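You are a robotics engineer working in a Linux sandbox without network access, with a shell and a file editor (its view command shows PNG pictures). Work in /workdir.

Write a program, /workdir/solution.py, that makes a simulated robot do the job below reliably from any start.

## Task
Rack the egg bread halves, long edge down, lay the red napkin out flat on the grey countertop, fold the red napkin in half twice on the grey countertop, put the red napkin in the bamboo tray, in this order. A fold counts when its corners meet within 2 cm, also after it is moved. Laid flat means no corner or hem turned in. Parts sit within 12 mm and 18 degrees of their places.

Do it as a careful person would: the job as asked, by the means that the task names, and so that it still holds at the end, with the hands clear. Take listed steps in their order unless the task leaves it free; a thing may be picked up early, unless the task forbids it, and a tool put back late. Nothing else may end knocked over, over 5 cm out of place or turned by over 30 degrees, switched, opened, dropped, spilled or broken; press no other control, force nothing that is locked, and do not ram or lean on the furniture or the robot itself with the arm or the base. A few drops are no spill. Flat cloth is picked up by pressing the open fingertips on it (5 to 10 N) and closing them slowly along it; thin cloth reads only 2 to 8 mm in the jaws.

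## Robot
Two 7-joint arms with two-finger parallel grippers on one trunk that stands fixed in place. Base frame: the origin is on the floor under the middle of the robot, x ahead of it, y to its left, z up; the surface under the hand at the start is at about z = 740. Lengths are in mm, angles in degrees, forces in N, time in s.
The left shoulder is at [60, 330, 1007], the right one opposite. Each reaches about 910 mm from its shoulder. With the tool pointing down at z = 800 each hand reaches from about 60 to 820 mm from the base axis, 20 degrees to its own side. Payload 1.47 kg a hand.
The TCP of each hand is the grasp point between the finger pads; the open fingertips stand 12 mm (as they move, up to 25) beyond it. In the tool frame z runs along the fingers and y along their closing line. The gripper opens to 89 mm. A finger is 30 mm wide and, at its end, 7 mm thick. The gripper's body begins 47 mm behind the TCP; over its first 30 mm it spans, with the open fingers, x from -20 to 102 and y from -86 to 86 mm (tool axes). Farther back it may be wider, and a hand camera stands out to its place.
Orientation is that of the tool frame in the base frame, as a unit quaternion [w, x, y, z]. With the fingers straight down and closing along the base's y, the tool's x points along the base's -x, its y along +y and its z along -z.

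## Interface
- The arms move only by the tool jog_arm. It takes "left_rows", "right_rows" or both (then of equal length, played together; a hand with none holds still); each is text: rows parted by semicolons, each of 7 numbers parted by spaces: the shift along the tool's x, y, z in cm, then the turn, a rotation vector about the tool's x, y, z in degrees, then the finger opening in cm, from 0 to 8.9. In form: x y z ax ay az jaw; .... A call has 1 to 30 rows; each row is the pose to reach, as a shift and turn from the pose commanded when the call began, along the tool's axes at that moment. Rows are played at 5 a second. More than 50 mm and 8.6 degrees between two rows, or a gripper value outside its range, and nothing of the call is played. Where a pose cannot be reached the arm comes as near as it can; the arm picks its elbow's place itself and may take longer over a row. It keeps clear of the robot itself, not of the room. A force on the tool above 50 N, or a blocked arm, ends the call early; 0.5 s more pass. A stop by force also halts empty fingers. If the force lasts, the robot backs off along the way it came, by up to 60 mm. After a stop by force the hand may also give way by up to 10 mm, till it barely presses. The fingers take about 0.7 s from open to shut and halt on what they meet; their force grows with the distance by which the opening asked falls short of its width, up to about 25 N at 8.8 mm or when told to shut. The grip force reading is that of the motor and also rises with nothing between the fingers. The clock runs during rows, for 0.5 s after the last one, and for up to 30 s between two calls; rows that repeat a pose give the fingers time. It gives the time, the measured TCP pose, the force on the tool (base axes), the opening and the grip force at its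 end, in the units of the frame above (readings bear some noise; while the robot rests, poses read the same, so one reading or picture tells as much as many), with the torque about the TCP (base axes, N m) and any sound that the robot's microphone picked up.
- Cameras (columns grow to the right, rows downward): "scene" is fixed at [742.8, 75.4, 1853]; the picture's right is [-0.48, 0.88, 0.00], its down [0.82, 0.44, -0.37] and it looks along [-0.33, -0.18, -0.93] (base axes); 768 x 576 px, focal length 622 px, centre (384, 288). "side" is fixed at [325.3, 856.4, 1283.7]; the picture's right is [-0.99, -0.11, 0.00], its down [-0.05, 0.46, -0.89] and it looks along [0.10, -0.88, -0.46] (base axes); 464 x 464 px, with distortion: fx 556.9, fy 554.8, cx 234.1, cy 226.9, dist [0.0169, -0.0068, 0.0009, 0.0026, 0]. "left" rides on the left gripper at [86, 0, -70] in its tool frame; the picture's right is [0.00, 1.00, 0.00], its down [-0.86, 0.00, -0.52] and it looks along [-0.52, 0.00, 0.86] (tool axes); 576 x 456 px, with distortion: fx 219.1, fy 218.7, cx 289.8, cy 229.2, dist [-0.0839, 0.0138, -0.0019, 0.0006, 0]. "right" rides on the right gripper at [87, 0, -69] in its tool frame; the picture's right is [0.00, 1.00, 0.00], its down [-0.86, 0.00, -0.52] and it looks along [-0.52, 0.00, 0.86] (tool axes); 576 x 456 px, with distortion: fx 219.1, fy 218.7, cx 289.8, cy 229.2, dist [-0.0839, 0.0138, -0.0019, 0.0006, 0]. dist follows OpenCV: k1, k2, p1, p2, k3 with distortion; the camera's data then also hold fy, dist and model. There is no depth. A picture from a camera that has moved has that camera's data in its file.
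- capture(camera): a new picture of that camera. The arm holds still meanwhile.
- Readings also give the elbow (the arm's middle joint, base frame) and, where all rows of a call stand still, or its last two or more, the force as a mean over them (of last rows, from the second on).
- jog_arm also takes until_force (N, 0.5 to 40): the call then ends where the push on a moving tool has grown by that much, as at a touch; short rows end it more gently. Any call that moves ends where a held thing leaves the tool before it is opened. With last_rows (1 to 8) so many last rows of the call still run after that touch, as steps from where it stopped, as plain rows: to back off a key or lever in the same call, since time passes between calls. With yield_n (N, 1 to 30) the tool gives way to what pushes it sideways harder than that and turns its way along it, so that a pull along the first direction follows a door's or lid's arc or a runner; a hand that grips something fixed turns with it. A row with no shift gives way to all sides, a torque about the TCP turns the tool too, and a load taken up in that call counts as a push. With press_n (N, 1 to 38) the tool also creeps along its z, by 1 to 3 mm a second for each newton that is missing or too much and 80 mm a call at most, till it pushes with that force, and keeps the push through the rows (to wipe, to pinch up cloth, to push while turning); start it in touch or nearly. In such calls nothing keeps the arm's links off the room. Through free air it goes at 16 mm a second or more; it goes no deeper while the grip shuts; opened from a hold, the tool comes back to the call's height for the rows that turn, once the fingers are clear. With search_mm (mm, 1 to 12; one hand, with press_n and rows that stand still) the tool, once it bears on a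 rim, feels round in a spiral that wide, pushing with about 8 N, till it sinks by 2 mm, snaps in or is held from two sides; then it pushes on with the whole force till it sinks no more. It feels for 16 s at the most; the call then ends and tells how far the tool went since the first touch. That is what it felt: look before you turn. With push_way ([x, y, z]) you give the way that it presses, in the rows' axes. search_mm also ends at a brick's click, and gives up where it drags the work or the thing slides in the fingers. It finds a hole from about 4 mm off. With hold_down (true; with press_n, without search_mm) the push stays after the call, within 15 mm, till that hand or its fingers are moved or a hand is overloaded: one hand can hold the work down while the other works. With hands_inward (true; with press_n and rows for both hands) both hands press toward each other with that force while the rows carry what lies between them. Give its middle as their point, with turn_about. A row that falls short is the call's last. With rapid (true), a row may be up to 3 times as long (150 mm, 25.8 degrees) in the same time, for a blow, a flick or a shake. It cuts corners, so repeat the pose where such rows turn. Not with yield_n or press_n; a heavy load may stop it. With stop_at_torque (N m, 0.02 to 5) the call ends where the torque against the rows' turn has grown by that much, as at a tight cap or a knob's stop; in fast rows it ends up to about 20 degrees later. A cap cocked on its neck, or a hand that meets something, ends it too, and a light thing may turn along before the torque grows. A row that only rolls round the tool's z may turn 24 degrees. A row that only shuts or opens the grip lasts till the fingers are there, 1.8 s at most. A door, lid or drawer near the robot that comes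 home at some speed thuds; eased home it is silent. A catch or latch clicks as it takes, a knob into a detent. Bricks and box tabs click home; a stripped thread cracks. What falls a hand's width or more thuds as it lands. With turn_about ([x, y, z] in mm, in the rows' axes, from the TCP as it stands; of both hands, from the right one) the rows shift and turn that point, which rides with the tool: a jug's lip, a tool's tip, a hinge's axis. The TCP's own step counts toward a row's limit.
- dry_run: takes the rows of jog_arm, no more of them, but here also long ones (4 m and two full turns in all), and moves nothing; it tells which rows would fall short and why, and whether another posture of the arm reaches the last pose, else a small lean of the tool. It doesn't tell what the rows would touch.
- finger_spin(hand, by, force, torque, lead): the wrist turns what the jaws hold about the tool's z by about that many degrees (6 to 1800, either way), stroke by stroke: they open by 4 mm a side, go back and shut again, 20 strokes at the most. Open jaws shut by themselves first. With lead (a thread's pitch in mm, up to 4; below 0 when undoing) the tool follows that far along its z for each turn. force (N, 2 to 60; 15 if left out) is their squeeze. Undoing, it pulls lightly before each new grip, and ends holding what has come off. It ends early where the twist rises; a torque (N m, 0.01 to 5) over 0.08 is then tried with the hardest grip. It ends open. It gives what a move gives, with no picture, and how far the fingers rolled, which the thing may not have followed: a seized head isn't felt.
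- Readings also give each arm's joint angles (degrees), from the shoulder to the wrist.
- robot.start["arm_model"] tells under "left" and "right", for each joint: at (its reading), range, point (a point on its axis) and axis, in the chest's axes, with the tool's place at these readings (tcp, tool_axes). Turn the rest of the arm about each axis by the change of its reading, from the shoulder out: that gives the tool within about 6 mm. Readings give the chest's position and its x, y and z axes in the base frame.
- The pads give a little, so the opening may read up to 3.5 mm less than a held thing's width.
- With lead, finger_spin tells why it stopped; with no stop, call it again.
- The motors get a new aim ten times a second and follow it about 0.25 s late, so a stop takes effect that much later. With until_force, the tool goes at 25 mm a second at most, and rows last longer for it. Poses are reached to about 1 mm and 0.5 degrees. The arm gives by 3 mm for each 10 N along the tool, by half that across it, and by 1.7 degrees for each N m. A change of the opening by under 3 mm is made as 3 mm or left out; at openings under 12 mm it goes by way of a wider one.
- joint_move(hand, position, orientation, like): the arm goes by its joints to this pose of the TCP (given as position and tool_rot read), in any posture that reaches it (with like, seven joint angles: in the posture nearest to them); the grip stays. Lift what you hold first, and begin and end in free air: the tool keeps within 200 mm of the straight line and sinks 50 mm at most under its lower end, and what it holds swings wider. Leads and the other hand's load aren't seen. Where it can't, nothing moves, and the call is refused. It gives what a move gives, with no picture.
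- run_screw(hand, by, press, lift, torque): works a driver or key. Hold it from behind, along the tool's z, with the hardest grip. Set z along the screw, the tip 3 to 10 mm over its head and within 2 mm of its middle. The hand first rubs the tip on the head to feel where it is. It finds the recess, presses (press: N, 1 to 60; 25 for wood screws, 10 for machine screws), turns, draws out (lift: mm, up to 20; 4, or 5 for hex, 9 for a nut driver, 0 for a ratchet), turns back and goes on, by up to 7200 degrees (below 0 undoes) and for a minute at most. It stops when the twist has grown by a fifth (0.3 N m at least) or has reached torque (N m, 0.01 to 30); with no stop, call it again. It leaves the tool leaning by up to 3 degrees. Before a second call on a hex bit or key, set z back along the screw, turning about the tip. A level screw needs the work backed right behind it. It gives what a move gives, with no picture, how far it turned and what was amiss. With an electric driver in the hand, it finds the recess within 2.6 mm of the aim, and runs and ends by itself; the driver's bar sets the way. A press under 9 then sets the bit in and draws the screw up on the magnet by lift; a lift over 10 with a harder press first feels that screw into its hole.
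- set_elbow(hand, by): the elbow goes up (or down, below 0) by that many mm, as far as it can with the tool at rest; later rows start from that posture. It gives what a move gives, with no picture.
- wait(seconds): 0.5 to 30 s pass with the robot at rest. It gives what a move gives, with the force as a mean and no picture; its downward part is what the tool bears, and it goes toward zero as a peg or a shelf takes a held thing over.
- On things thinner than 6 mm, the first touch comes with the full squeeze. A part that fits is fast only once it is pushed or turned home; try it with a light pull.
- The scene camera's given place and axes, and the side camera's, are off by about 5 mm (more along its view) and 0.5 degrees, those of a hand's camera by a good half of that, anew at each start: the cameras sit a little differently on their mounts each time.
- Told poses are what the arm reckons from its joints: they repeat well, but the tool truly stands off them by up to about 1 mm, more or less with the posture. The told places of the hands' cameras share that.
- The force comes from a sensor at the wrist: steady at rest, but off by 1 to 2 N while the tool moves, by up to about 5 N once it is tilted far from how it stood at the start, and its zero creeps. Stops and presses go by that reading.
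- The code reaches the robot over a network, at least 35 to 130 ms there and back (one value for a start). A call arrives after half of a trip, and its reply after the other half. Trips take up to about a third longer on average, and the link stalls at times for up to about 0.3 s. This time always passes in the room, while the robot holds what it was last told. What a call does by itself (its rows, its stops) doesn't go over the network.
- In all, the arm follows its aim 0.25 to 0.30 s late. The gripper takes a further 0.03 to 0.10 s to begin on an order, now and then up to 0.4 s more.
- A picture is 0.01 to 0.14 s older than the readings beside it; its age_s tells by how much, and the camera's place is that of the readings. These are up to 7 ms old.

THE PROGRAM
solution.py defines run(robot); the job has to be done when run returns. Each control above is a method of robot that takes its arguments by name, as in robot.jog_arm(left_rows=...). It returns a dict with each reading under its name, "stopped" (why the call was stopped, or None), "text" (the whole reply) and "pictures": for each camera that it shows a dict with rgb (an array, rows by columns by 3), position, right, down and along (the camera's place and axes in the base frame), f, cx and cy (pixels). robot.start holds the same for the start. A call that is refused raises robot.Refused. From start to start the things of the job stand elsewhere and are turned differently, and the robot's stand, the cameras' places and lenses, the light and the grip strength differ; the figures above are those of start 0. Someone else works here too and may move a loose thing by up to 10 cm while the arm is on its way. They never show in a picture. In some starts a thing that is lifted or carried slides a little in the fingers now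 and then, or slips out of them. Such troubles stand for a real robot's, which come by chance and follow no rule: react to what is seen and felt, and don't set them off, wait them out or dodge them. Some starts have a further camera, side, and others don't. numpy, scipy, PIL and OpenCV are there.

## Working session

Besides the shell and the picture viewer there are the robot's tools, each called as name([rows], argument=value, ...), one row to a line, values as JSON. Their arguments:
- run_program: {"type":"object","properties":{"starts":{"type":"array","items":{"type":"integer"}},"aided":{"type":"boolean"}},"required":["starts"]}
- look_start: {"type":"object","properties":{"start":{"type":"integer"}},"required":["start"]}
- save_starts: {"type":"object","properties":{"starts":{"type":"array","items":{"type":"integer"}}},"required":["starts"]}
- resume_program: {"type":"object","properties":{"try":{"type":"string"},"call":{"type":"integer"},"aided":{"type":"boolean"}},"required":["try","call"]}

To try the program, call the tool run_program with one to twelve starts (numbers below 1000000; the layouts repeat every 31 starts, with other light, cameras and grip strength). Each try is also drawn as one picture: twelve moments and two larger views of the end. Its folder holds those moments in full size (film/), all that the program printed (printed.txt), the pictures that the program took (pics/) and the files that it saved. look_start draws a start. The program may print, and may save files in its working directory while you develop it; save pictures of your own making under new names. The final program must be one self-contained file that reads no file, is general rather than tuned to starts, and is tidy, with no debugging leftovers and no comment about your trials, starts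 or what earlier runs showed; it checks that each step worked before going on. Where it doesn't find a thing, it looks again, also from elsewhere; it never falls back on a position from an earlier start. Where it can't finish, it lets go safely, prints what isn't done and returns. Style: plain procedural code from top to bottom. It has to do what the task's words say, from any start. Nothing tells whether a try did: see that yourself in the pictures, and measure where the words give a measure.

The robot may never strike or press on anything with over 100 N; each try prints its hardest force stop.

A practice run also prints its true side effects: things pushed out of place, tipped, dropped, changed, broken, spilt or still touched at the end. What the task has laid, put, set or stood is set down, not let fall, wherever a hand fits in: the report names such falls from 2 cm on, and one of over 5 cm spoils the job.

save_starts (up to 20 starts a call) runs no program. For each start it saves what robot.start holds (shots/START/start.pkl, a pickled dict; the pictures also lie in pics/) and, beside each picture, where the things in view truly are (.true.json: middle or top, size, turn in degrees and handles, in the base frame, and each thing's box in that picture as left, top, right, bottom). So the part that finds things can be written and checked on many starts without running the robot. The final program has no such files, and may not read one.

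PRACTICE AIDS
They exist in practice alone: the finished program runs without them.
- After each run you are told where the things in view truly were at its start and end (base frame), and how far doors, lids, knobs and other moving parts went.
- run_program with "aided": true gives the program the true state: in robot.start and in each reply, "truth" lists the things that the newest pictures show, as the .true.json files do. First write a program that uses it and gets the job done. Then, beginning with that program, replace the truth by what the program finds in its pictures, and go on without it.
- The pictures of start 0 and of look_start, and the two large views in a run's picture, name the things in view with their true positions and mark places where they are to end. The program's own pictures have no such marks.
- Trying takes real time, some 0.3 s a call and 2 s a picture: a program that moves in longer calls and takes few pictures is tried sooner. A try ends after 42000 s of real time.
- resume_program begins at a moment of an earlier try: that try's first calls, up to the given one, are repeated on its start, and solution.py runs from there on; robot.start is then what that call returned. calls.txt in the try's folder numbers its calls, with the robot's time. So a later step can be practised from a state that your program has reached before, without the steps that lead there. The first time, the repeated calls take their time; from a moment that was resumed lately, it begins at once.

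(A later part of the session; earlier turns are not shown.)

View /workdir/view/a.png

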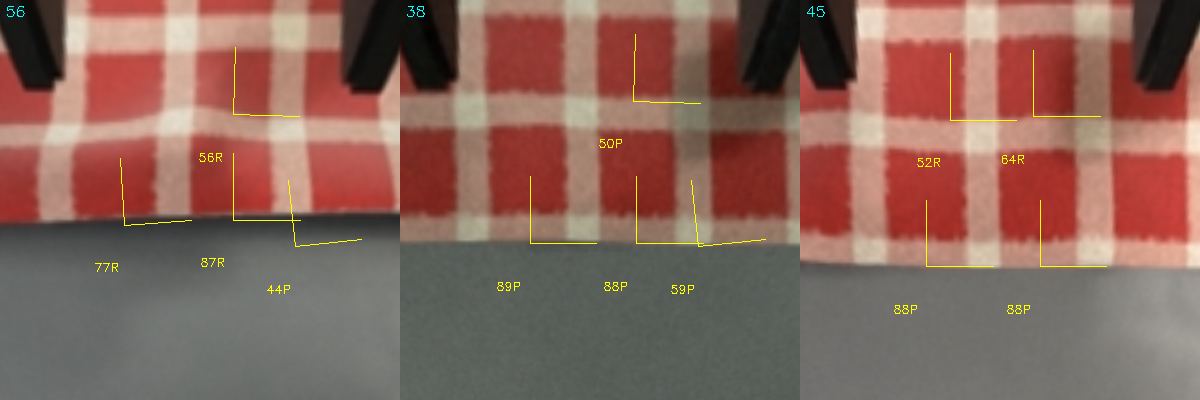

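```bash
cd /workdir; ls; ls src dev tools runs | head -150; wc -l src/*.py; cat tools/b.sh
```

```text
__pycache__
dev
pics
runs
shots
solution.py
src
start0
tools
view
dev:
b1.py
b2.py
base0.py
d1.py
d2.py
d3.py
d4.py
d5.py
e1.py
e10.py
e11.py
e12.py
e13.py
e14.py
e15.py
e16.py
e2.py
e3.py
e4.py
e5.py
e6.py
e7.py
e8.py
e9.py
lib1.py
lib2.py
t1.py

runs:
003_start25
004_start0
005_start0
006_start0
007_start0
008_start0
009_start0
010_start0
011_start0
012_start0
013_start0
013_start1
013_start2
013_start3
013_start4
013_start5
014_start0
014_start124
014_start155
014_start186
014_start217
014_start248
014_start279
014_start31
014_start310
014_start341
014_start62
014_start93
015_start0
015_start124
015_start155
015_start186
015_start217
015_start248
015_start279
015_start31
015_start310
015_start341
015_start62
015_start93
016_start0
016_start124
016_start155
016_start186
016_start217
016_start248
016_start279
016_start31
016_start310
016_start341
016_start62
016_start93
017_start0
017_start124
017_start155
017_start186
017_start217
017_start248
017_start279
017_start31
017_start310
017_start341
017_start62
017_start93
018_start0
018_start124
018_start155
018_start186
018_start217
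018_start248
018_start279
018_start31
018_start310
018_start341
018_start62
018_start93
019_start0
019_start124
019_start155
019_start186
019_start217
019_start248
019_start279
019_start31
019_start310
019_start341
019_start62
019_start93
020_start0
020_start124
020_start155
020_start186
020_start217
020_start248
020_start279
020_start31
020_start310
020_start341
020_start62
020_start93
021_start0
021_start124
021_start155
021_start186
021_start217
021_start248
021_start279
021_start31
021_start310
021_start341
021_start62
021_start93
022_start248
023_start0
023_start124
023_start155
023_start186
023_start217
023_start248
023_start279
  240 src/a_motion.py
  311 src/b_vision.py
  321 src/c_bread.py
   52 src/dev_log.py
   96 src/e_eyes.py
  219 src/f_cloth.py
  185 src/g_folds.py
 1424 total
#!/bin/bash
cd /workdir; cat src/[a-c]_*.py $(ls src/[e-y]_*.py 2>/dev/null) src/dev_log.py "$@" > solution.py; python3 -m py_compile solution.py && wc -l solution.py
```

```bash
cd /workdir; cat src/a_motion.py src/b_vision.py
```

```text
import collections
import itertools
import math

import cv2
import numpy as np
from scipy import ndimage
from scipy.optimize import least_squares
from scipy.spatial.transform import Rotation

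HANDS = ('left', 'right')
SIDES = {'left': 1, 'right': -1}
TABLE = 740.0
KEEP = float('nan')
UP = np.array([0.0, 0.0, 1.0])

BREAD = np.array([93.0, 49.0, 17.0])
PLATE = np.array([112.0, 128.0, 6.0])
HOOPS = 42.0
SLOTS = (39.0, 13.0, -13.0, -39.0)
TRAY = np.array([220.0, 220.0, 30.0])
SIDE = 330.0

now = {}
jaws = {}
greys = {}
mounts = {}
room = {}


class Trouble(Exception):
    """A step could not be done."""


# ---------------------------------------------------------------- geometry

def wrap(angle, period=360.0):
    return (angle + period / 2) % period - period / 2


def unit(angle):
    return np.array([math.cos(math.radians(angle)), math.sin(math.radians(angle))])


def heading(vector):
    return math.degrees(math.atan2(vector[1], vector[0]))


def length(vector):
    return float(np.linalg.norm(vector))


def spot(xy, z):
    return np.array([xy[0], xy[1], z], float)


def level(yaw):
    """Axes with x along yaw and z up."""
    return Rotation.from_rotvec(UP * yaw, degrees=True).as_matrix()


def frame(yaw, lean=(0, 0)):
    """Tool axes: fingers down, camera toward yaw, then the wrist leant along lean (degrees)."""
    c, s = unit(yaw)
    upright = np.array([[c, s, 0], [s, -c, 0], [0, 0, -1]])
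    return Rotation.from_rotvec([-lean[1], lean[0], 0], degrees=True).as_matrix() @ upright


def yaw_and_lean(axes):
    back = -axes[:, 2]
    tilt = math.degrees(math.atan2(length(back[:2]), back[2]))
    lean = back[:2] * tilt / max(length(back[:2]), 1e-9)
    upright = Rotation.from_rotvec([lean[1], -lean[0], 0], degrees=True).as_matrix() @ axes
    return heading(upright[:, 0]), lean


def tip_length(opening):
    """How far the fingertips stand beyond the TCP."""
    return math.sqrt(55 ** 2 - (opening / 2 - 8.5) ** 2) - 29.7


def shoulder(hand):
    return np.array(now['chest position']) + now['arm_model'][hand]['point'][0]


def slack(hand, point, lean=(0, 0)):
    """Reach that the arm has to spare at this pose (mm)."""
    along = frame(0, lean)[:, 2]
    wrist = np.asarray(point, float) - 247 * along - shoulder(hand)
    axial = wrist @ along
    return 649 - math.hypot(axial, length(wrist - axial * along) - 76)


def outward(hand, point):
    return heading(np.asarray(point)[:2] - shoulder(hand)[:2])


def easy_yaw(hand, point, yaw):
    """Of the two yaws with the same closing line, the one farther from the wrist's stop."""
    base = outward(hand, point)
    return base + wrap(yaw - base, 180)


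def reach_lean(hand, point, spare=25):
    """The least lean toward the shoulder that brings the point within reach."""
    toward = -unit(outward(hand, point))
    for tilt in range(0, 60, 2):
        if slack(hand, point, toward * tilt) >= spare:
            break
    return toward * tilt


def leans_to_reach(hand, tip, yaw, most_across):
    """The least leans, along yaw and across it, with which the fingertips get to a point; None if they cannot."""
    toward = -unit(outward(hand, tip))
    along, across = (way if way @ toward > 0 else -way for way in (unit(yaw), unit(yaw + 90)))
    for first, second in sorted(itertools.product(range(0, 50, 2), range(most_across + 1)), key=lambda t: t[0] + 4 * t[1]):
        lean = along * first + across * second
        if slack(hand, tip - 24 * frame(yaw, lean)[:, 2], lean) >= 10:
            return along * first, across * second
    return None


# ---------------------------------------------------------------- motion

def note(reply):
    now.update({key: value for key, value in reply.items() if key != 'pictures' and value is not None})
    now['stopped'] = reply.get('stopped')
    return reply


def position(hand):
    return np.array(now[hand + '_position'], float)


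def axes_of(hand):
    w, x, y, z = now[hand + '_tool_rot']
    return Rotation.from_quat([x, y, z, w]).as_matrix()


def opening(hand):
    return now[hand + '_opening']


def force(hand):
    return np.array(now[hand + '_force'], float)


def at(xy=(KEEP, KEEP), z=KEEP, yaw=KEEP, lean=(KEEP, KEEP), jaw=KEEP):
    """A waypoint; what is left out stays as it was."""
    return np.array([xy[0], xy[1], z, yaw, lean[0], lean[1], jaw], float)


def pose(point, axes=None, jaw=KEEP):
    """A waypoint from a point and tool axes."""
    return at(point, point[2], *(() if axes is None else yaw_and_lean(axes)), jaw=jaw)


def reaching(hand, xy, z, yaw=KEEP, lean=(0, 0), jaw=KEEP):
    """A waypoint, leant further toward the shoulder if it would be out of reach."""
    toward = -unit(outward(hand, xy))
    more = next((tilt for tilt in range(0, 56, 2) if slack(hand, spot(xy, z), lean + toward * tilt) >= 14), 56)
    return at(xy, z, yaw, lean + toward * more, jaw)


def here(hand):
    return pose(position(hand), axes_of(hand), jaws[hand])


def play(robot, rows, **options):
    """Plays rows (mm and degrees, in tool axes) for one hand or both."""
    text = {hand + '_rows': '; '.join(' '.join(f'{v:.3f}' for v in np.multiply(row, [.1, .1, .1, 1, 1, 1, .1]))
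                                     for row in rows[hand]) for hand in rows}
    note(robot.jog_arm(**text, **options))
    for hand in rows:
        jaws[hand] = rows[hand][-1][6]
    return not now['stopped']


def waypoints(hand, targets):
    """Fills in a hand's waypoints, with yaws that keep the wrist off its stop."""
    path = [here(hand)]
    base = outward(hand, path[0][:2])
    roll = now[hand + '_joint angles'][6] * SIDES[hand]
    path[0][3] = base + roll + wrap(path[0][3] - base - roll)
    for target in targets:
        point = np.where(np.isnan(target), path[-1], target)
        if not np.isnan(target[3]):
            base = outward(hand, point[:2])
            near = path[-1][3] + wrap(point[3] - path[-1][3])
            point[3] = near if abs(near - base) < 185 else base + wrap(point[3] - base)
        path.append(point)
    return path


def move(robot, targets, step=45, turn=8, hold=0, **options):
    """Moves the hands together through their waypoints; False where the robot stopped on the way."""
    paths = {hand: waypoints(hand, np.atleast_2d(points)) for hand, points in targets.items()}
    poses = {hand: [] for hand in paths}
    for leg in range(len(next(iter(paths.values()))) - 1):
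        spans = {hand: path[leg + 1] - path[leg] for hand, path in paths.items()}
        count = max(max(math.ceil(length(span[:3]) / step), math.ceil((abs(span[3]) + length(span[4:6])) / turn), 1)
                    for span in spans.values())
        for hand, path in paths.items():
            poses[hand] += [path[leg] + spans[hand] * k / count for k in range(1, count + 1)]
    for hand in poses:
        poses[hand] += [poses[hand][-1]] * hold
    for first in range(0, len(next(iter(poses.values()))), 30):
        rows = {}
        for hand in poses:
            start, axes = position(hand), axes_of(hand)
            rows[hand] = [[*(axes.T @ (pose[:3] - start)),
                           *Rotation.from_matrix(axes.T @ frame(pose[3], pose[4:6])).as_rotvec(degrees=True), pose[6]]
                          for pose in poses[hand][first:first + 30]]
        try:
            if not play(robot, rows, **options):
                return False
        except robot.Refused:
            return False
    return all(length(position(hand) - paths[hand][-1][:3]) < 12 for hand in paths)


def dwell(robot, hands, rows=2, jaw=None, **options):
    """Rows in place, at a new opening if one is given."""
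    return play(robot, {hand: [[0, 0, 0, 0, 0, 0, jaws[hand] if jaw is None else jaw]] * rows for hand in hands}, **options)


def repose(robot, hand, target):
    """Brings the arm to a waypoint by its joints, with the elbow up; the grip stays."""
    target = np.where(np.isnan(target), here(hand), target)
    x, y, z, w = Rotation.from_matrix(frame(target[3], target[4:6])).as_quat()
    side = SIDES[hand]
    swing = outward(hand, target)
    stretch = length(target[:2] + 4 * target[4:6] - shoulder(hand)[:2])
    like = [-side * swing, (stretch - 440) / 7, 0, min(200 - stretch / 6, 160), 0, 60, side * wrap(target[3] - swing)]
    try:
        note(robot.joint_move(hand=hand, position=target[:3].tolist(), orientation=[w, x, y, z], like=[float(v) for v in like]))
    except robot.Refused:
        return move(robot, {hand: target})
    return length(position(hand) - target[:3]) < 12


# ---------------------------------------------------------------- pictures

def project(picture, points):
    """Pixels of points given in the base frame; far outside the picture for those it cannot show."""
    rays = np.asarray(points, float) - picture['position']
    depth = rays @ picture['along']
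    x, y = (rays @ picture[way] / np.maximum(depth, 1e-3) for way in ('right', 'down'))
    r2 = x * x + y * y
    hidden = (depth < 1) | (r2 > 4)
    if picture.get('dist') is not None:
        k1, k2, p1, p2, k3 = picture['dist']
        gain = 1 + r2 * (k1 + r2 * (k2 + r2 * k3))
        x, y = x * gain + 2 * p1 * x * y + p2 * (r2 + 2 * x * x), y * gain + p1 * (r2 + 2 * y * y) + 2 * p2 * x * y
    pixels = np.stack([picture['cx'] + picture['f'] * x, picture['cy'] + picture.get('fy', picture['f']) * y], -1)
    pixels[hidden] = -1e4
    return pixels.astype(np.float32)


def read(image, pixels):
    return ndimage.map_coordinates(image, [pixels[..., 1], pixels[..., 0]], order=1)


def sample(picture, layer, points):
    """A layer of the picture at a 2D array of points."""
    return cv2.remap(picture[layer], project(picture, points), None, cv2.INTER_LINEAR)


def plane(centre, half, z, pitch=1.0):
    """A level grid of points, with x along its columns and y along its rows."""
    steps = np.arange(-half, half, pitch)
    x, y = np.meshgrid(centre[0] + steps, centre[1] + steps)
    return np.stack([x, y, np.full_like(x, z)], -1)


def disc(radius):
    return cv2.getStructuringElement(cv2.MORPH_ELLIPSE, (2 * radius + 1, 2 * radius + 1))


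def opened(mask, radius):
    return cv2.morphologyEx(mask.astype(np.uint8), cv2.MORPH_OPEN, disc(radius)) > 0


def closed(mask, radius):
    return cv2.morphologyEx(mask.astype(np.uint8), cv2.MORPH_CLOSE, disc(radius)) > 0


def grown(mask, radius):
    return cv2.dilate(mask.astype(np.uint8), disc(radius)) > 0


def blobs(mask, least=1):
    """The connected parts of a mask, the largest first."""
    count, labels, stats, _ = cv2.connectedComponentsWithStats(mask.astype(np.uint8))
    return [labels == k for k in sorted(range(1, count), key=lambda k: -stats[k, 4]) if stats[k, 4] >= least]


def ramp(values, low, high):
    return np.clip((values - low) / (high - low), 0, 1).astype(np.float32)


def mount_error(picture, hand):
    """How far a hand's camera sits from its told place (tool axes), from the outline of the open fingers."""
    half, tip = opening(hand) / 2 + 1.0, tip_length(opening(hand))
    edges = [((12, half, tip), (-12, half, tip), (0, 0, 1)),
             ((-15, half, tip - 3), (-15, half, tip - 24), (-1, 0, 0)),
             ((15, half + 7, tip - 2), (15, half + 7, tip - 13), (0, 1, 0)),
             ((15, half + 2.5, tip), (15, half + 5.5, tip), (0, 0, 1))]
    sides = ([1, 1, 1], [1, -1, 1])
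    rim = np.concatenate([np.linspace(a, b, 8) * side for a, b, _ in edges for side in sides])
    out = np.repeat([np.multiply(way, side) for *_, way in edges for side in sides], 8, 0)
    light = cv2.GaussianBlur(np.sqrt(picture['rgb'].max(-1).astype(np.float32)), (0, 0), 1.0)
    best = np.zeros(3)
    for span, gap in ((9, 2), (2, 1), (0.5, 1)):
        shifts = best + span * np.mgrid[-1:1:13j, -1:1:13j, -1:1:13j].reshape(3, -1).T
        outer, inner = (read(light, project(picture, position(hand) + (rim + out * way - shifts[:, None]) @ axes_of(hand).T))
                        for way in (gap, -gap))
        contrast = (outer - inner).mean(1)
        best = shifts[contrast.argmax()]
    return best if contrast.max() > 1.8 else np.zeros(3)


def past_fingers(picture, hand):
    """The part of a hand camera's picture that its own gripper leaves free."""
    half, tip = opening(hand) / 2, tip_length(opening(hand))
    seen = np.ones(picture['rgb'].shape[:2], np.float32)
    seen[int(picture['cy'] + 0.55 * picture['f']):] = 0
    for side in (1, -1):
        for ys, zs in (((-2, 11), (1.5, -44)), ((-2, 27), (-30, -58))):
            corners = np.array([(x, side * (half + y), tip + z) for x in (-17, 17) for y in ys for z in zs])
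            hull = cv2.convexHull(project(picture, position(hand) + corners @ axes_of(hand).T))
            cv2.fillConvexPoly(seen, hull.round().astype(np.int32), 0)
    return seen


def develop(picture, camera):
    """Adds layers (0 to 1) that tell the things apart by their colour against the grey countertop."""
    picture = {**picture, **{key: np.array(picture[key], float) for key in ('position', 'right', 'down', 'along')}}
    rgb = cv2.GaussianBlur(np.asarray(picture['rgb'], np.float32), (0, 0), 0.7) + 4
    picture.update(hue=np.log(rgb[..., :2] / rgb[..., 1:]), light=np.log(rgb.max(-1)), seen=np.ones_like(rgb[..., 0]))
    if camera in HANDS:
        if camera not in mounts:
            mounts[camera] = mount_error(picture, camera)
        picture['position'] += axes_of(camera) @ mounts[camera]
        picture['seen'] = past_fingers(picture, camera)
    if camera not in greys:
        points = plane((620, 0), 450, TABLE, 6)[:, 38:-38]
        hues = sample(picture, 'hue', points)[sample(picture, 'seen', points) > 0.99]
        greys[camera] = np.array([0, 0.05], np.float32)
        for spread in (0.3, 0.12, 0.06):
            near = hues[np.abs(hues - greys[camera]).max(-1) < spread]
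            greys[camera] = np.median(near, 0) if len(near) else greys[camera]
    red, yellow = np.moveaxis(picture['hue'] - greys[camera], -1, 0)
    warm = ramp(yellow, 0.13, 0.3) * ramp(1.3 * yellow + 0.1 - red, 0, 0.1)
    tan = ramp(red + yellow, 0.14, 0.34) * ramp(2 * yellow + 0.1 - red, 0, 0.1)
    rails = ramp(cv2.morphologyEx(picture['light'], cv2.MORPH_TOPHAT, disc(7)), 0.1, 0.3) * grown(tan > 0.7, 12)
    picture.update(redness=red, yellowness=yellow, warm=warm, rack=cv2.morphologyEx(np.maximum(tan, rails), cv2.MORPH_CLOSE, disc(2)),
                   crumb=ramp(yellow, 0.2, 0.4) * ramp(yellow - 2.2 * red, 0.1, 0.3),
                   bread=warm * np.maximum(ramp(yellow, 0.5, 0.8), ramp(yellow - 2.2 * red, 0.1, 0.3)),
                   red=ramp(red, 0.35, 0.65) * ramp(red - 1.3 * yellow, 0, 0.2),
                   tone=np.log1p(10 * ramp(red + yellow / 2, 0, 1.2)) / math.log(11) * ramp(2 * red + 0.2 - yellow, 0, 0.1))
    picture['no bread'] = picture['seen'] * ~closed(opened(picture['bread'] > 0.7, 3), 8)
    return picture


def look(robot, camera):
    return develop(robot.capture(camera=camera)['pictures'][camera], camera)


def box_of(points):
    """The least box round points: its middle, its long and short side and the heading of the long one."""
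    middle, sides, angle = cv2.minAreaRect(np.ascontiguousarray(points[:, :2], np.float32))
    return np.array(middle), max(sides), min(sides), angle + (90 if sides[1] > sides[0] else 0)


def slab(size, radius):
    """Points round a slab with rounded corners, about its middle."""
    ring = [np.sign(unit(angle)) * (size[:2] / 2 - radius) + unit(angle) * radius for angle in np.arange(7.5, 360, 15)]
    return np.array([spot(point, z * size[2]) for point in ring for z in (-0.4, 0.4)])


def outline_match(picture, layer, points, gap):
    """Contrast of a layer across the outline of a convex body, and the share of that outline in view."""
    view = picture['no bread' if layer == 'rack' else 'seen']
    hull = cv2.convexHull(project(picture, points), clockwise=False)[:, 0]
    ring = np.vstack([hull, hull[:1]])
    run = np.r_[0, np.cumsum(np.linalg.norm(np.diff(ring, axis=0), axis=1))]
    if not 20 < run[-1] < 4000:
        return 0.0, 0.0
    ahead, behind = (np.stack([np.interp(np.linspace(0, run[-1], 120) + step, run, ring[:, k], period=run[-1])
                               for k in (0, 1)], 1) for step in (0.5, -0.5))
    rim, out = (ahead + behind) / 2, (ahead - behind)[:, ::-1] * [gap, -gap]
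    seen = read(view, rim + out) * read(view, rim - out)
    return ((read(picture[layer], rim - out) - read(picture[layer], rim + out)) * seen).mean(), seen.mean()


def fit_outline(picture, layer, body, guess, steps):
    """The values for which the outline of body(values) suits a layer best, and how well (0 to 1)."""
    best = np.array(guess, float)
    for gap, scale in ((8, 1), (4, 0.5), (2.5, 0.25), (2, 0.125)):
        moves = scale * np.vstack([np.zeros(len(best)), np.diag(steps), -np.diag(steps)])
        for _ in range(12):
            choice = np.argmax([outline_match(picture, layer, body(best + step), gap)[0] for step in moves])
            best += moves[choice]
            if choice == 0:
                break
    contrast, seen = outline_match(picture, layer, body(best), 2.5)
    return best, contrast / max(seen, 0.35)


def fit_lying(picture, layer, size, radius, middle, yaw):
    """Middle, heading and quality of fit of a slab that lies on the countertop near the given place."""
    shape = slab(size, radius)
    (x, y, yaw), quality = fit_outline(picture, layer, lambda v: spot(v, TABLE + size[2] / 2) + shape @ level(v[2]).T,
                                       [*middle, yaw], [3, 3, 3])
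    return np.array([x, y]), yaw, quality


def find_lying(picture, layer, size, radius, centre, half, apart_from=()):
    """Searches a square of the countertop for a squarish slab; returns what fit_lying does."""
    points = plane(centre, half, TABLE + size[2] * 0.7, 4)
    image = (sample(picture, layer, points) - 0.5) * sample(picture, 'seen', points)
    for middle, yaw, *sides in apart_from:
        image[(np.abs((points - spot(middle, 0)) @ level(yaw))[..., :2] < np.array(sides) / 2 + 6).all(-1)] = -0.5
    patch = plane((0, 0), 4 * int(length(size[:2]) / 8 + 5), 0, 4)
    tries = []
    for yaw in range(0, 90, 6):
        depth = (size[:2].mean() / 2 - np.abs(patch @ level(yaw))[..., :2]).min(-1)
        inner, outer = (depth > 0) & (depth < 30), (depth < 0) & (depth > -16)
        kernel = (inner / inner.sum() - outer / outer.sum()).astype(np.float32)
        score = cv2.filter2D(image, -1, kernel, borderType=cv2.BORDER_CONSTANT)
        tries.append((score.max(), yaw, *points.reshape(-1, 3)[score.argmax(), :2]))
    _, yaw, *middle = max(tries)
    if size[0] != size[1]:
        patch = spot(middle, TABLE + 15) + plane((0, 0), 40, 0, 2) @ level(yaw).T
        light, seen = sample(picture, 'light', patch), sample(picture, 'seen', patch) > 0.99
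        across, along = ((np.abs(slope) * seen).sum() for slope in np.gradient(light))
        yaw += 90 * (along > across)
    return fit_lying(picture, layer, size, radius, middle, yaw)


def flat_breads(picture, centre, half):
    """Middle and heading of each bread half that lies face up."""
    points = plane(centre, half, TABLE + BREAD[2], 2)
    crumb = sample(picture, 'crumb', points) * sample(picture, 'seen', points) > 0.5
    found = []
    for part in blobs(opened(ndimage.binary_fill_holes(crumb), 5), 500):
        middle, long, short, yaw = box_of(points[part])
        if long < 1.5 * BREAD[0] and 0.65 * BREAD[1] < short < 1.5 * BREAD[1]:
            for layer in ('warm', 'bread'):
                *place, quality = fit_lying(picture, layer, BREAD, 9, middle, yaw)
                if quality > 0.5:
                    found.append(place)
                    break
    return found


def stray_breads(picture, centre, half):
    """Middle and heading of each patch that has the colour of bread, however it lies."""
    points = plane(centre, half, TABLE + 25, 2)
    bread = sample(picture, 'bread', points) * sample(picture, 'seen', points) > 0.5
    boxes = [box_of(points[part]) for part in blobs(opened(closed(bread, 2), 3), 250)]
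    return [(middle, yaw) for middle, long, _, yaw in boxes if long < 2 * BREAD[0]]


def slot_offset(picture, seat):
    """How far the half that stands at this seat is off along its slot, by where its top ends; 0 if unclear."""
    along = spot(unit(room['rack'][1]), 0)
    away = -np.sign((picture['position'] - seat) @ along)
    reach = np.arange(0.0, 80)
    line = seat + BREAD[1] / 2 * UP + away * reach[:, None] * along
    points = line + np.array([-3, 0, 3])[:, None, None] * np.cross(UP, along)
    crust = ndimage.grey_closing(sample(picture, 'warm', points).max(0), 13) > 0.5
    beyond = reach[np.argmin(crust)] - 42
    return away * beyond if abs(beyond) < 26 and sample(picture, 'seen', points)[1, np.argmin(crust)] > 0.5 else 0


# ---------------------------------------------------------------- looking round

def stand_aside(robot, hand):
    """Takes an empty hand up and out to its own side."""
    y = 480 if hand == 'left' else room['lane']
    move(robot, {hand: at(z=max(position(hand)[2], 900))})
    repose(robot, hand, at((360, y), 980, 0, (0, 0)))


def lookouts(robot):
    """Pictures of the countertop from one place after another."""
    yield look(robot, 'scene')
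    stand_aside(robot, 'left')
    move(robot, {'right': at(z=max(position('right')[2], 900), jaw=88)})
    for x, y in ((400, 0), (540, 110), (400, 280), (560, 380)):
        repose(robot, 'right', at((x, room['lane'] + y), 1060, 180, (0, 0)))
        yield look(robot, 'right')
    stand_aside(robot, 'right')
    yield look(robot, 'scene')


def search(robot, finder, pictures=()):
    """The first thing that finder returns for the given pictures, or else for new ones; None if there is none."""
    for picture in itertools.chain(pictures, lookouts(robot)):
        found = finder(picture)
        if found:
            return found
    return None


def tray_in(picture):
    middle, yaw, quality = find_lying(picture, 'warm', TRAY, 20, (560, room['lane']), 480)
    return (middle, wrap(yaw, 90)) if quality > 0.65 else None


def rack_in(picture, near=None):
    others = [(*room['tray'], *TRAY[:2])] + [(*bread, *BREAD[:2]) for bread in room['breads']]
    if near:
        fits = [find_lying(picture, 'rack', PLATE, 10, near[0], 200, others), fit_lying(picture, 'rack', PLATE, 10, *near)]
    else:
        fits = [find_lying(picture, 'rack', PLATE, 10, (620, room['lane']), 480, others)]
    middle, yaw, quality = max(fits, key=lambda fit: fit[2])
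    return (middle, yaw) if quality > (0.62 if near else 0.5) else None


def loose(breads):
    return [bread for bread in breads if 'rack' not in room or length(bread[0] - room['rack'][0]) > 70]


def breads_in(picture):
    return loose(flat_breads(picture, (600, room['lane'] + 150), 540))


def strays_in(picture):
    found = loose(stray_breads(picture, (600, room['lane'] + 150), 540))
    return [(middle, yaw) for middle, yaw in found
            if middle[0] > room['front'] and middle[1] > room['wall'] and np.abs(middle - room['tray'][0]).max() > 130]


def survey(robot):
    """Finds the tray, the bread and the rack, and from them how far the hands may go."""
    room.update(lane=position('right')[1], breads=[])
    pictures = [develop(robot.start['pictures'][camera], camera) for camera in ('right', 'scene', 'left')]
    room['tray'] = search(robot, tray_in, pictures)
    if not room['tray']:
        raise Trouble('the tray was not found')
    rim = spot(room['tray'][0], 0) + slab(TRAY, 20) @ level(room['tray'][1]).T
    room.update(front=rim[:, 0].min(), wall=rim[:, 1].min() - 5, lane=room['tray'][0][1] + 110)
    for picture in pictures:
        room['breads'] += [new for new in breads_in(picture) if all(length(new[0] - old[0]) > 40 for old in room['breads'])]
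    room['rack'] = search(robot, rack_in, pictures)
    if not room['rack']:
        raise Trouble('the rack was not found')
```

```bash
cd /workdir; cat src/c_bread.py src/dev_log.py
```

```text
# ---------------------------------------------------------------- the bread
#
# A half that lies flat can only be taken across its width, and has to be held by its faces to go into a slot.
# So the right hand passes it to the left, which rolls it upright and gives it back.
# A half's axes are its length, width and thickness.

PASS_TILT = 25
TO_LEFT = np.array([0, *unit(PASS_TILT)])
PASS_UP = np.array([0, *unit(PASS_TILT + 90)])
SOFT = 4


def spanned(lengthwise, widthwise):
    return np.stack([lengthwise, widthwise, np.cross(lengthwise, widthwise)], 1)


def passing_place():
    return np.array([430, max(room['wall'] + 440, -380), 880])


def held_as(middle, axes):
    """A thing's place and axes as the right tool sees them."""
    back = axes_of('right').T
    return back @ (middle - position('right')), back @ axes


def bringing(held, middle, axes):
    """The waypoint at which the right hand has what it holds at this place."""
    tool = axes @ held[1].T
    return pose(middle - tool @ held[0], tool)


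def holds(hand, size):
    return abs(opening(hand) - size) < 4.5 and now[hand + '_grasp_force'] > 2.5


def grip(robot, hand, size):
    """Closes softly on bread of this size."""
    dwell(robot, [hand], 2, size - SOFT)
    return holds(hand, size)


def off_the_wall(point, yaw):
    """Of the two yaws with this closing line, one that suits the wrist and keeps the camera off the wall."""
    yaw = easy_yaw('right', point, yaw)
    return yaw + 180 if point[1] + 104 * unit(yaw)[1] - 22 * abs(unit(yaw)[0]) < room['wall'] + 15 else yaw


def draw_nearer(robot, middle):
    """Rests the fingertips on a half that is too far off to grip and slides it in."""
    way = outward('right', middle)
    out = spot(unit(way), 0)
    tip = spot(middle, TABLE + BREAD[2])
    axes = frame(way, reach_lean('right', tip, 10))
    start = tip + 15 * axes[:, 0] - tip_length(24) * axes[:, 2]
    pull = length(middle - shoulder('right')[:2]) - 690
    move(robot, {'right': [pose(start - 30 * out + 60 * UP, axes, 24), pose(start + 15 * UP)]})
    move(robot, {'right': pose(start - 8 * UP)}, step=2, until_force=1.5)
    down = (axes_of('right').T @ -UP).tolist()
    move(robot, {'right': pose(position('right') - pull * out)}, step=10, press_n=3, push_way=down)
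    move(robot, {'right': at(z=start[2] + 60)}, step=20)
    return middle - pull * unit(way)


def lay_flat(robot, middle, yaw):
    """Pushes a half that stands on edge or lies on something sideways, so that it comes to lie on the countertop."""
    way = unit(yaw + 90) if unit(yaw + 90)[1] < 0 else unit(yaw - 90)
    way = -way if middle[1] + 110 * way[1] < room['tray'][0][1] + 120 else way
    start = middle - 45 * way
    lean = reach_lean('right', spot(start, 800))
    repose(robot, 'right', at(start, 900, off_the_wall(start, yaw), lean))
    move(robot, {'right': at(z=840, jaw=10)})
    move(robot, {'right': at(z=TABLE + 48)}, step=5, until_force=3)
    move(robot, {'right': [at(start + 85 * way), at(z=880)]}, step=12)


def pick_bread(robot, middle, yaw):
    """Takes the half near this place across its width and lifts it; returns how it is held, or None."""
    for _ in range(5):
        yaw = off_the_wall(middle, yaw)
        leans = leans_to_reach('right', spot(middle, TABLE + 8), yaw, 6)
        axes = frame(yaw, sum(leans) if leans else reach_lean('right', spot(middle, TABLE + 40)))
        tip = spot(middle - 6 * unit(yaw), TABLE + 2.5 + 15 * abs(axes[2, 0]) + 28 * abs(axes[2, 1]))
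        down = tip - tip_length(BREAD[1]) * axes[:, 2]
        above = down - 75 * axes[:, 2]
        if length(position('right') - above) > 90:
            repose(robot, 'right', pose(spot(above - 20 * axes[:, 2], 890), axes))
        move(robot, {'right': pose(above, axes, 64)}, hold=1)
        found = loose(flat_breads(look(robot, 'right'), middle, 190))
        if not found:
            return None
        seen, heads = min(found, key=lambda bread: length(bread[0] - middle))
        shift, turn = seen - middle, wrap(heads - yaw, 180)
        middle, yaw = seen, yaw + turn
        room['breads'] = [bread for bread in room['breads'] if length(bread[0] - middle) > 30]
        if length(shift) > 20 or abs(turn) > 12:
            continue
        if not leans:
            middle = draw_nearer(robot, middle)
            continue
        axes = level(turn) @ axes
        down = tip + spot(shift, 0) - tip_length(BREAD[1]) * axes[:, 2]
        move(robot, {'right': pose(down - 22 * axes[:, 2], axes)}, step=30)
        move(robot, {'right': pose(down)}, step=4, until_force=5)
        short = position('right')[2] - down[2]
        if short < 9 and grip(robot, 'right', BREAD[1]):
            held = held_as(spot(middle, TABLE + short + BREAD[2] / 2), level(yaw))
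            move(robot, {'right': pose(spot(down - 30 * axes[:, 2], 885))}, step=30)
            if holds('right', BREAD[1]):
                return held
        say('  pick', round(short), opening('right'))
        dwell(robot, ['right'], 2, 64)
        move(robot, {'right': pose(above)})
        if short >= 9:
            lay_flat(robot, middle, yaw)
    return None


def left_beside(gap, yaw=KEEP, jaw=KEEP):
    """The left hand's waypoint on the line along which it takes a half by its end."""
    point = passing_place() + TO_LEFT * (BREAD[0] / 2 - 22 + tip_length(BREAD[2]) + gap)
    return at(point, point[2], yaw, (0, 90 - PASS_TILT), jaw)


def pass_to_left(robot, held, axes, size):
    """The right hand, which grips this size, gives its half to the left."""
    roll = 0 if size == BREAD[1] else 90
    move(robot, {'left': left_beside(110, roll, 38)})
    if not (repose(robot, 'right', bringing(held, passing_place(), axes)) and holds('right', size)):
        return False
    move(robot, {'left': [left_beside(35), left_beside(15), left_beside(0)]})
    if not grip(robot, 'left', BREAD[2]):
        dwell(robot, ['left'], 2, 38)
        move(robot, {'left': left_beside(110)})
        return False
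    dwell(robot, ['right'], 2, size + 15)
    move(robot, {'right': pose(position('right') - 55 * axes_of('right')[:, 2])}, step=30)
    return holds('left', BREAD[2])


def take_upright(robot, tilt):
    """The right hand takes the half from the left by its faces, leaning back from its camera by tilt."""
    side = -1 if tilt < 0 else 1
    axes = frame(90 * side, (0, -PASS_TILT - abs(tilt)))
    for depth in np.array([13, 19]) - 5 * math.sin(math.radians(abs(tilt))):
        point = passing_place() + PASS_UP * (BREAD[1] / 2 - depth) - tip_length(BREAD[2]) * axes[:, 2]
        move(robot, {'left': left_beside(0, 90), 'right': pose(point - 45 * axes[:, 2], axes, 38)})
        if not holds('left', BREAD[2]):
            return None
        if move(robot, {'right': pose(point)}, step=20) and grip(robot, 'right', BREAD[2]):
            held = held_as(passing_place(), spanned(side * TO_LEFT, PASS_UP))
            dwell(robot, ['left'], 2, 38)
            move(robot, {'left': left_beside(60)})
            return held if holds('right', BREAD[2]) else None
        dwell(robot, ['right'], 2, 38)
    move(robot, {'right': pose(point - 60 * axes[:, 2])})
    return None


def put_back(robot):
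    """Sets any half that a hand still holds down on the countertop, and leaves both hands open and clear."""
    for hand in ('right', 'left'):
        if now[hand + '_grasp_force'] > 2.5 and opening(hand) > 12:
            if hand == 'left':
                stand_aside(robot, 'right')
            place = passing_place()[:2] + (0, -110 if hand == 'right' else -40)
            move(robot, {hand: at(place, 860, 0 if hand == 'left' else KEEP, (0, 45 if hand == 'left' else 0))})
            move(robot, {hand: at(z=TABLE + 20)}, step=5, until_force=4)
            dwell(robot, [hand], 3, opening(hand) + 20)
            move(robot, {hand: pose(position(hand) - 90 * axes_of(hand)[:, 2])}, step=25)
    move(robot, {'right': at(z=max(position('right')[2], 890))})


def seat_of(slot):
    """Where the middle of a half that stands in this slot is."""
    middle, yaw = room['rack']
    return spot(middle + unit(yaw + 90) * SLOTS[slot], TABLE + PLATE[2] + BREAD[1] / 2 + 1)


def track_rack(picture):
    """Renews the rack's place from a near picture; returns how far that shifted it, or None if it is not seen."""
    middle, yaw = room['rack']
    found = rack_in(picture, room['rack'])
    if not found:
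        return None
    room['rack'] = found[0], yaw + wrap(found[1] - yaw, 180)
    return length(found[0] - middle) + abs(room['rack'][1] - yaw)


def inspect_rack(robot):
    """Looks at the rack from near by, till it is where it was thought to be."""
    for _ in range(4):
        middle, yaw = room['rack']
        way = outward('right', middle)
        point = spot(middle - 15 * unit(way), 900)
        repose(robot, 'right', at(point, point[2], way, reach_lean('right', point)))
        dwell(robot, ['right'], 1, 88)
        if track_rack(look(robot, 'right')) is None:
            found = search(robot, rack_in)
            if not found:
                break
            room['rack'] = found[0], yaw + wrap(found[1] - yaw, 180)
        elif length(room['rack'][0] - middle) < 30:
            return
    raise Trouble('the rack was not found')


def way_into(slot):
    """The tool's yaw for this slot, its lean back from the camera, and its lean across the slot."""
    seat = seat_of(slot)
    yaw = off_the_wall(seat, room['rack'][1])
    leans = leans_to_reach('right', seat + 40 * UP, yaw, 16)
    if not leans:
        raise Trouble('the rack is out of reach')
    return yaw, -leans[0] @ unit(yaw), leans[1]


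def let_stand(robot, slot, axes):
    """Lets go of a half in its slot, looks at it, and shifts it along the slot if it is off."""
    for _ in range(3):
        down = position('right')
        dwell(robot, ['right'], 2, BREAD[2] + 7)
        move(robot, {'right': pose(down + 50 * axes[:, 1] - 25 * axes_of('right')[:, 2])}, step=20, hold=1)
        picture = look(robot, 'right')
        track_rack(picture)
        off = slot_offset(picture, seat_of(slot)) * spot(unit(room['rack'][1]), 0)
        say('  seen', round(off[:2] @ unit(room['rack'][1])), 'true', *true_slot(slot))
        if length(off) < 8:
            return
        move(robot, {'right': pose(down + 20 * axes[:, 1])}, step=25)
        move(robot, {'right': pose(down - 2 * UP)}, step=3, until_force=3)
        if grip(robot, 'right', BREAD[2]):
            move(robot, {'right': [pose(down + 6 * UP), pose(down + 6 * UP - off)]}, step=6)
            move(robot, {'right': pose(down - off - 2 * UP)}, step=2.5, until_force=3)
    dwell(robot, ['right'], 2, BREAD[2] + 7)
    move(robot, {'right': pose(position('right') + 70 * axes[:, 1])}, step=20)


def stand_in(robot, held, tilt, slot):
    """Lowers the held half into a slot and lets go; False if it is still held or was lost."""
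    sideways = [0, 3, -3]
    for _ in range(6):
        yaw, needed, across = way_into(slot)
        if abs(needed) > 8 and abs(needed) - tilt * np.sign(needed) > 8:
            return False
        axes = Rotation.from_rotvec([-across[1], across[0], 0], degrees=True).as_matrix() @ spanned(spot(unit(yaw), 0), UP)
        over = seat_of(slot) + 60 * axes[:, 1] - 12 * np.sign(tilt) * axes[:, 0]
        if length(position('right') - over) > 110:
            repose(robot, 'right', bringing(held, over + 30 * UP - tilt * axes[:, 0], axes))
        move(robot, {'right': bringing(held, over, axes)}, step=30, hold=1)
        shift = track_rack(look(robot, 'right')) if holds('right', BREAD[2]) else None
        if shift is None:
            return False
        if shift > 12:
            continue
        axes = level(wrap(room['rack'][1] - yaw, 180)) @ axes
        seat = seat_of(slot) - 8 * spot(axes[:, 1], 0) + 1.5 * UP + sideways.pop(0) * axes[:, 2]
        move(robot, {'right': bringing(held, seat + 52 * axes[:, 1], axes)}, step=25)
        move(robot, {'right': [bringing(held, seat + height * axes[:, 1], axes) for height in (*range(48, 15, -4), *np.arange(15, -1, -2.5))]},
             until_force=3)
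        short = (position('right') + axes_of('right') @ held[0] - seat)[2]
        if short > 5 or tilt: say('  in', slot, 'short', round(short), 'tilt', round(tilt), round(length(across)))
        if short < 17:
            let_stand(robot, slot, axes)
            return True
        if not sideways:
            break
    move(robot, {'right': bringing(held, over, axes)}, step=25)
    return False


def rack_one(robot, held, free):
    """Turns the half in the right hand upright and stands it in one of the free slots."""
    axes, size = spanned(TO_LEFT, np.cross(PASS_UP, TO_LEFT)), BREAD[1]
    for attempt in range(3):
        if not pass_to_left(robot, held, axes, size):
            break
        if attempt:
            move(robot, {'right': at(z=position('right')[2] + 30)})
            inspect_rack(robot)
            free.append(free.pop(0))
            repose(robot, 'right', at(passing_place()[:2] - (0, 70), 980, 90, (0, -PASS_TILT)))
        tilt = way_into(free[0])[1]
        held = take_upright(robot, tilt)
        if held and stand_in(robot, held, tilt, free[0]):
            return free.pop(0)
        if not (held and holds('right', BREAD[2])):
            break
        axes, size = spanned((-1 if tilt < 0 else 1) * TO_LEFT, PASS_UP), BREAD[2]
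    say('  lost', attempt, opening('right'), opening('left'), str(now['stopped'])[:70])
    put_back(robot)


def rack_breads(robot):
    """Stands every bread half in the rack; returns how many slots stay free."""
    waiting = left_beside(190, 0, 38)
    repose(robot, 'left', waiting)
    inspect_rack(robot)
    free, failures = list(range(len(SLOTS))), 0
    for _ in range(4 * len(SLOTS)):
        if not free:
            break
        room['breads'] = room['breads'] or (failures < 2 and search(robot, breads_in)) or []
        if not room['breads']:
            strays = search(robot, strays_in)
            if not strays:
                break
            lay_flat(robot, *strays[0])
            room['breads'], failures = strays[:1], 0
        room['breads'].sort(key=lambda bread: length(bread[0] - shoulder('right')[:2]))
        if length(position('left') - waiting[:3]) > 200:
            repose(robot, 'left', waiting)
        move(robot, {'left': waiting})
        held = pick_bread(robot, *room['breads'].pop(0))
        failures = 0 if held else failures + 1
        if held:
            rack_one(robot, held, free)
        else: say('  no pick')
    return len(free)


# ---------------------------------------------------------------- DEV
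import os, time, traceback, builtins, pickle
START = int(os.getcwd().split('start')[-1].split('_')[0])
LOG = open('log.txt', 'a'); T0 = time.time(); TRUTH = {}
def log(*a): builtins.print(*a, file=LOG, flush=True)
def say(*a): builtins.print(*a); log('##', *a)
class Spy:
    def __init__(s, r): s.r = r; s.Refused = r.Refused; s.start = r.start; s.n = 0; s.truth(r.start)
    def truth(s, r):
        T = r.get('truth') or []
        for t in T:
            o = TRUTH.get(t['name'])
            if o and t['name'] in ('toast rack', 'bamboo tray') and length(np.subtract(o['centre'], t['centre'])) > 6: say('TRUTHMOVE', t['name'], o['centre'], o['yaw'], t['centre'], t['yaw'], now['time'])
            TRUTH[t['name']] = t
        B = [t for t in T if 'bread' in t['name']]
        if B: TRUTH['breads'] = B
        return T
    def __getattr__(s, name):
        def f(**kw):
            try: r = getattr(s.r, name)(**kw)
            except s.Refused as e: log('REFUSED', name, str(e)[:200]); raise
            s.n += 1; T = s.truth(r)
            fr = [f for f in traceback.extract_stack()[:-1] if f.name not in ('play', 'move', 'dwell', 'look', 'cap', 'repose', 'f', 'run', '<module>', '<dictcomp>', '<listcomp>', '_run_code', '_run_module_as_main')][-1]; who = fr.name
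            if name == 'capture':
                with open('caps.pkl', 'ab') as fh: pickle.dump(dict(n=s.n, who=who, line=fr.lineno, camera=kw['camera'], now={k: v for k, v in now.items() if k not in ('truth', 'text')}, truth=T, greys=dict(greys), mounts=dict(mounts), room=dict(room)), fh)
            ex = {k: v for k, v in kw.items() if not k.endswith('_rows') and k not in ('position', 'orientation', 'like')}
            line = f"{s.n} {time.time()-T0:.0f}s t={r.get('time')} {who} {name[:3]} {' '.join(f'{k}={v}' for k, v in ex.items())}"
            if name != 'capture':
                for h in HANDS:
                    if (h + '_rows' in kw or kw.get('hand') == h) and h + '_position' in r:
                        w, x, y, z = r[h + '_tool_rot']; yw, ln = yaw_and_lean(Rotation.from_quat([x, y, z, w]).as_matrix())
                        line += f" |{h[0]} {np.round(r[h+'_position']).astype(int).tolist()} y{yw:.0f} l{ln[0]:.0f},{ln[1]:.0f} F{np.round(r[h+'_force'],1).tolist()} j{r[h+'_opening']}/{r[h+'_grasp_force']} q7={r[h+'_joint angles'][6]:.0f}".replace(', ', ',')
                        if 'press_n' in kw: line += f" T{np.round(Rotation.from_quat([x, y, z, w]).as_matrix().T @ r[h+'_torque'],2).tolist()}".replace(', ', ',')
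            elif any(t['name'] == 'red napkin' for t in T): line += f" nap {nap()} {TRUTH['red napkin']['lies_open']}"
            if r.get('stopped'): line += ' STOP ' + r['stopped'][:90]
            if 'sound' in r.get('text', '') : line += ' SOUND ' + r['text'][r['text'].index('sound'):][:60]
            log(line)
            return r
        return f
def nap(): return str(np.array(TRUTH['red napkin']['own_corners']).astype(int).tolist()).replace(', ', ',')
def ncorners(): return np.array(TRUTH['red napkin']['own_corners'], float)
def spread():
    C = ncorners(); return round(max(np.linalg.norm(a - b) for a in C for b in C))
def run(robot):
    robot = Spy(robot); note(robot.start)
    if 'arm_model' not in now: now['arm_model'] = {'left': {'point': [[60, 330, 0]]}, 'right': {'point': [[60, -330, 0]]}}
    if 'left_position' not in now: note(robot.wait(seconds=0.5))
    for h in HANDS: jaws[h] = 0 if opening(h) < 9 else min(88, opening(h))
    try: main(robot)
    except Exception as e: say('EXC', repr(e)[:100], [(f.name, f.lineno) for f in traceback.extract_tb(e.__traceback__)][-4:])
```

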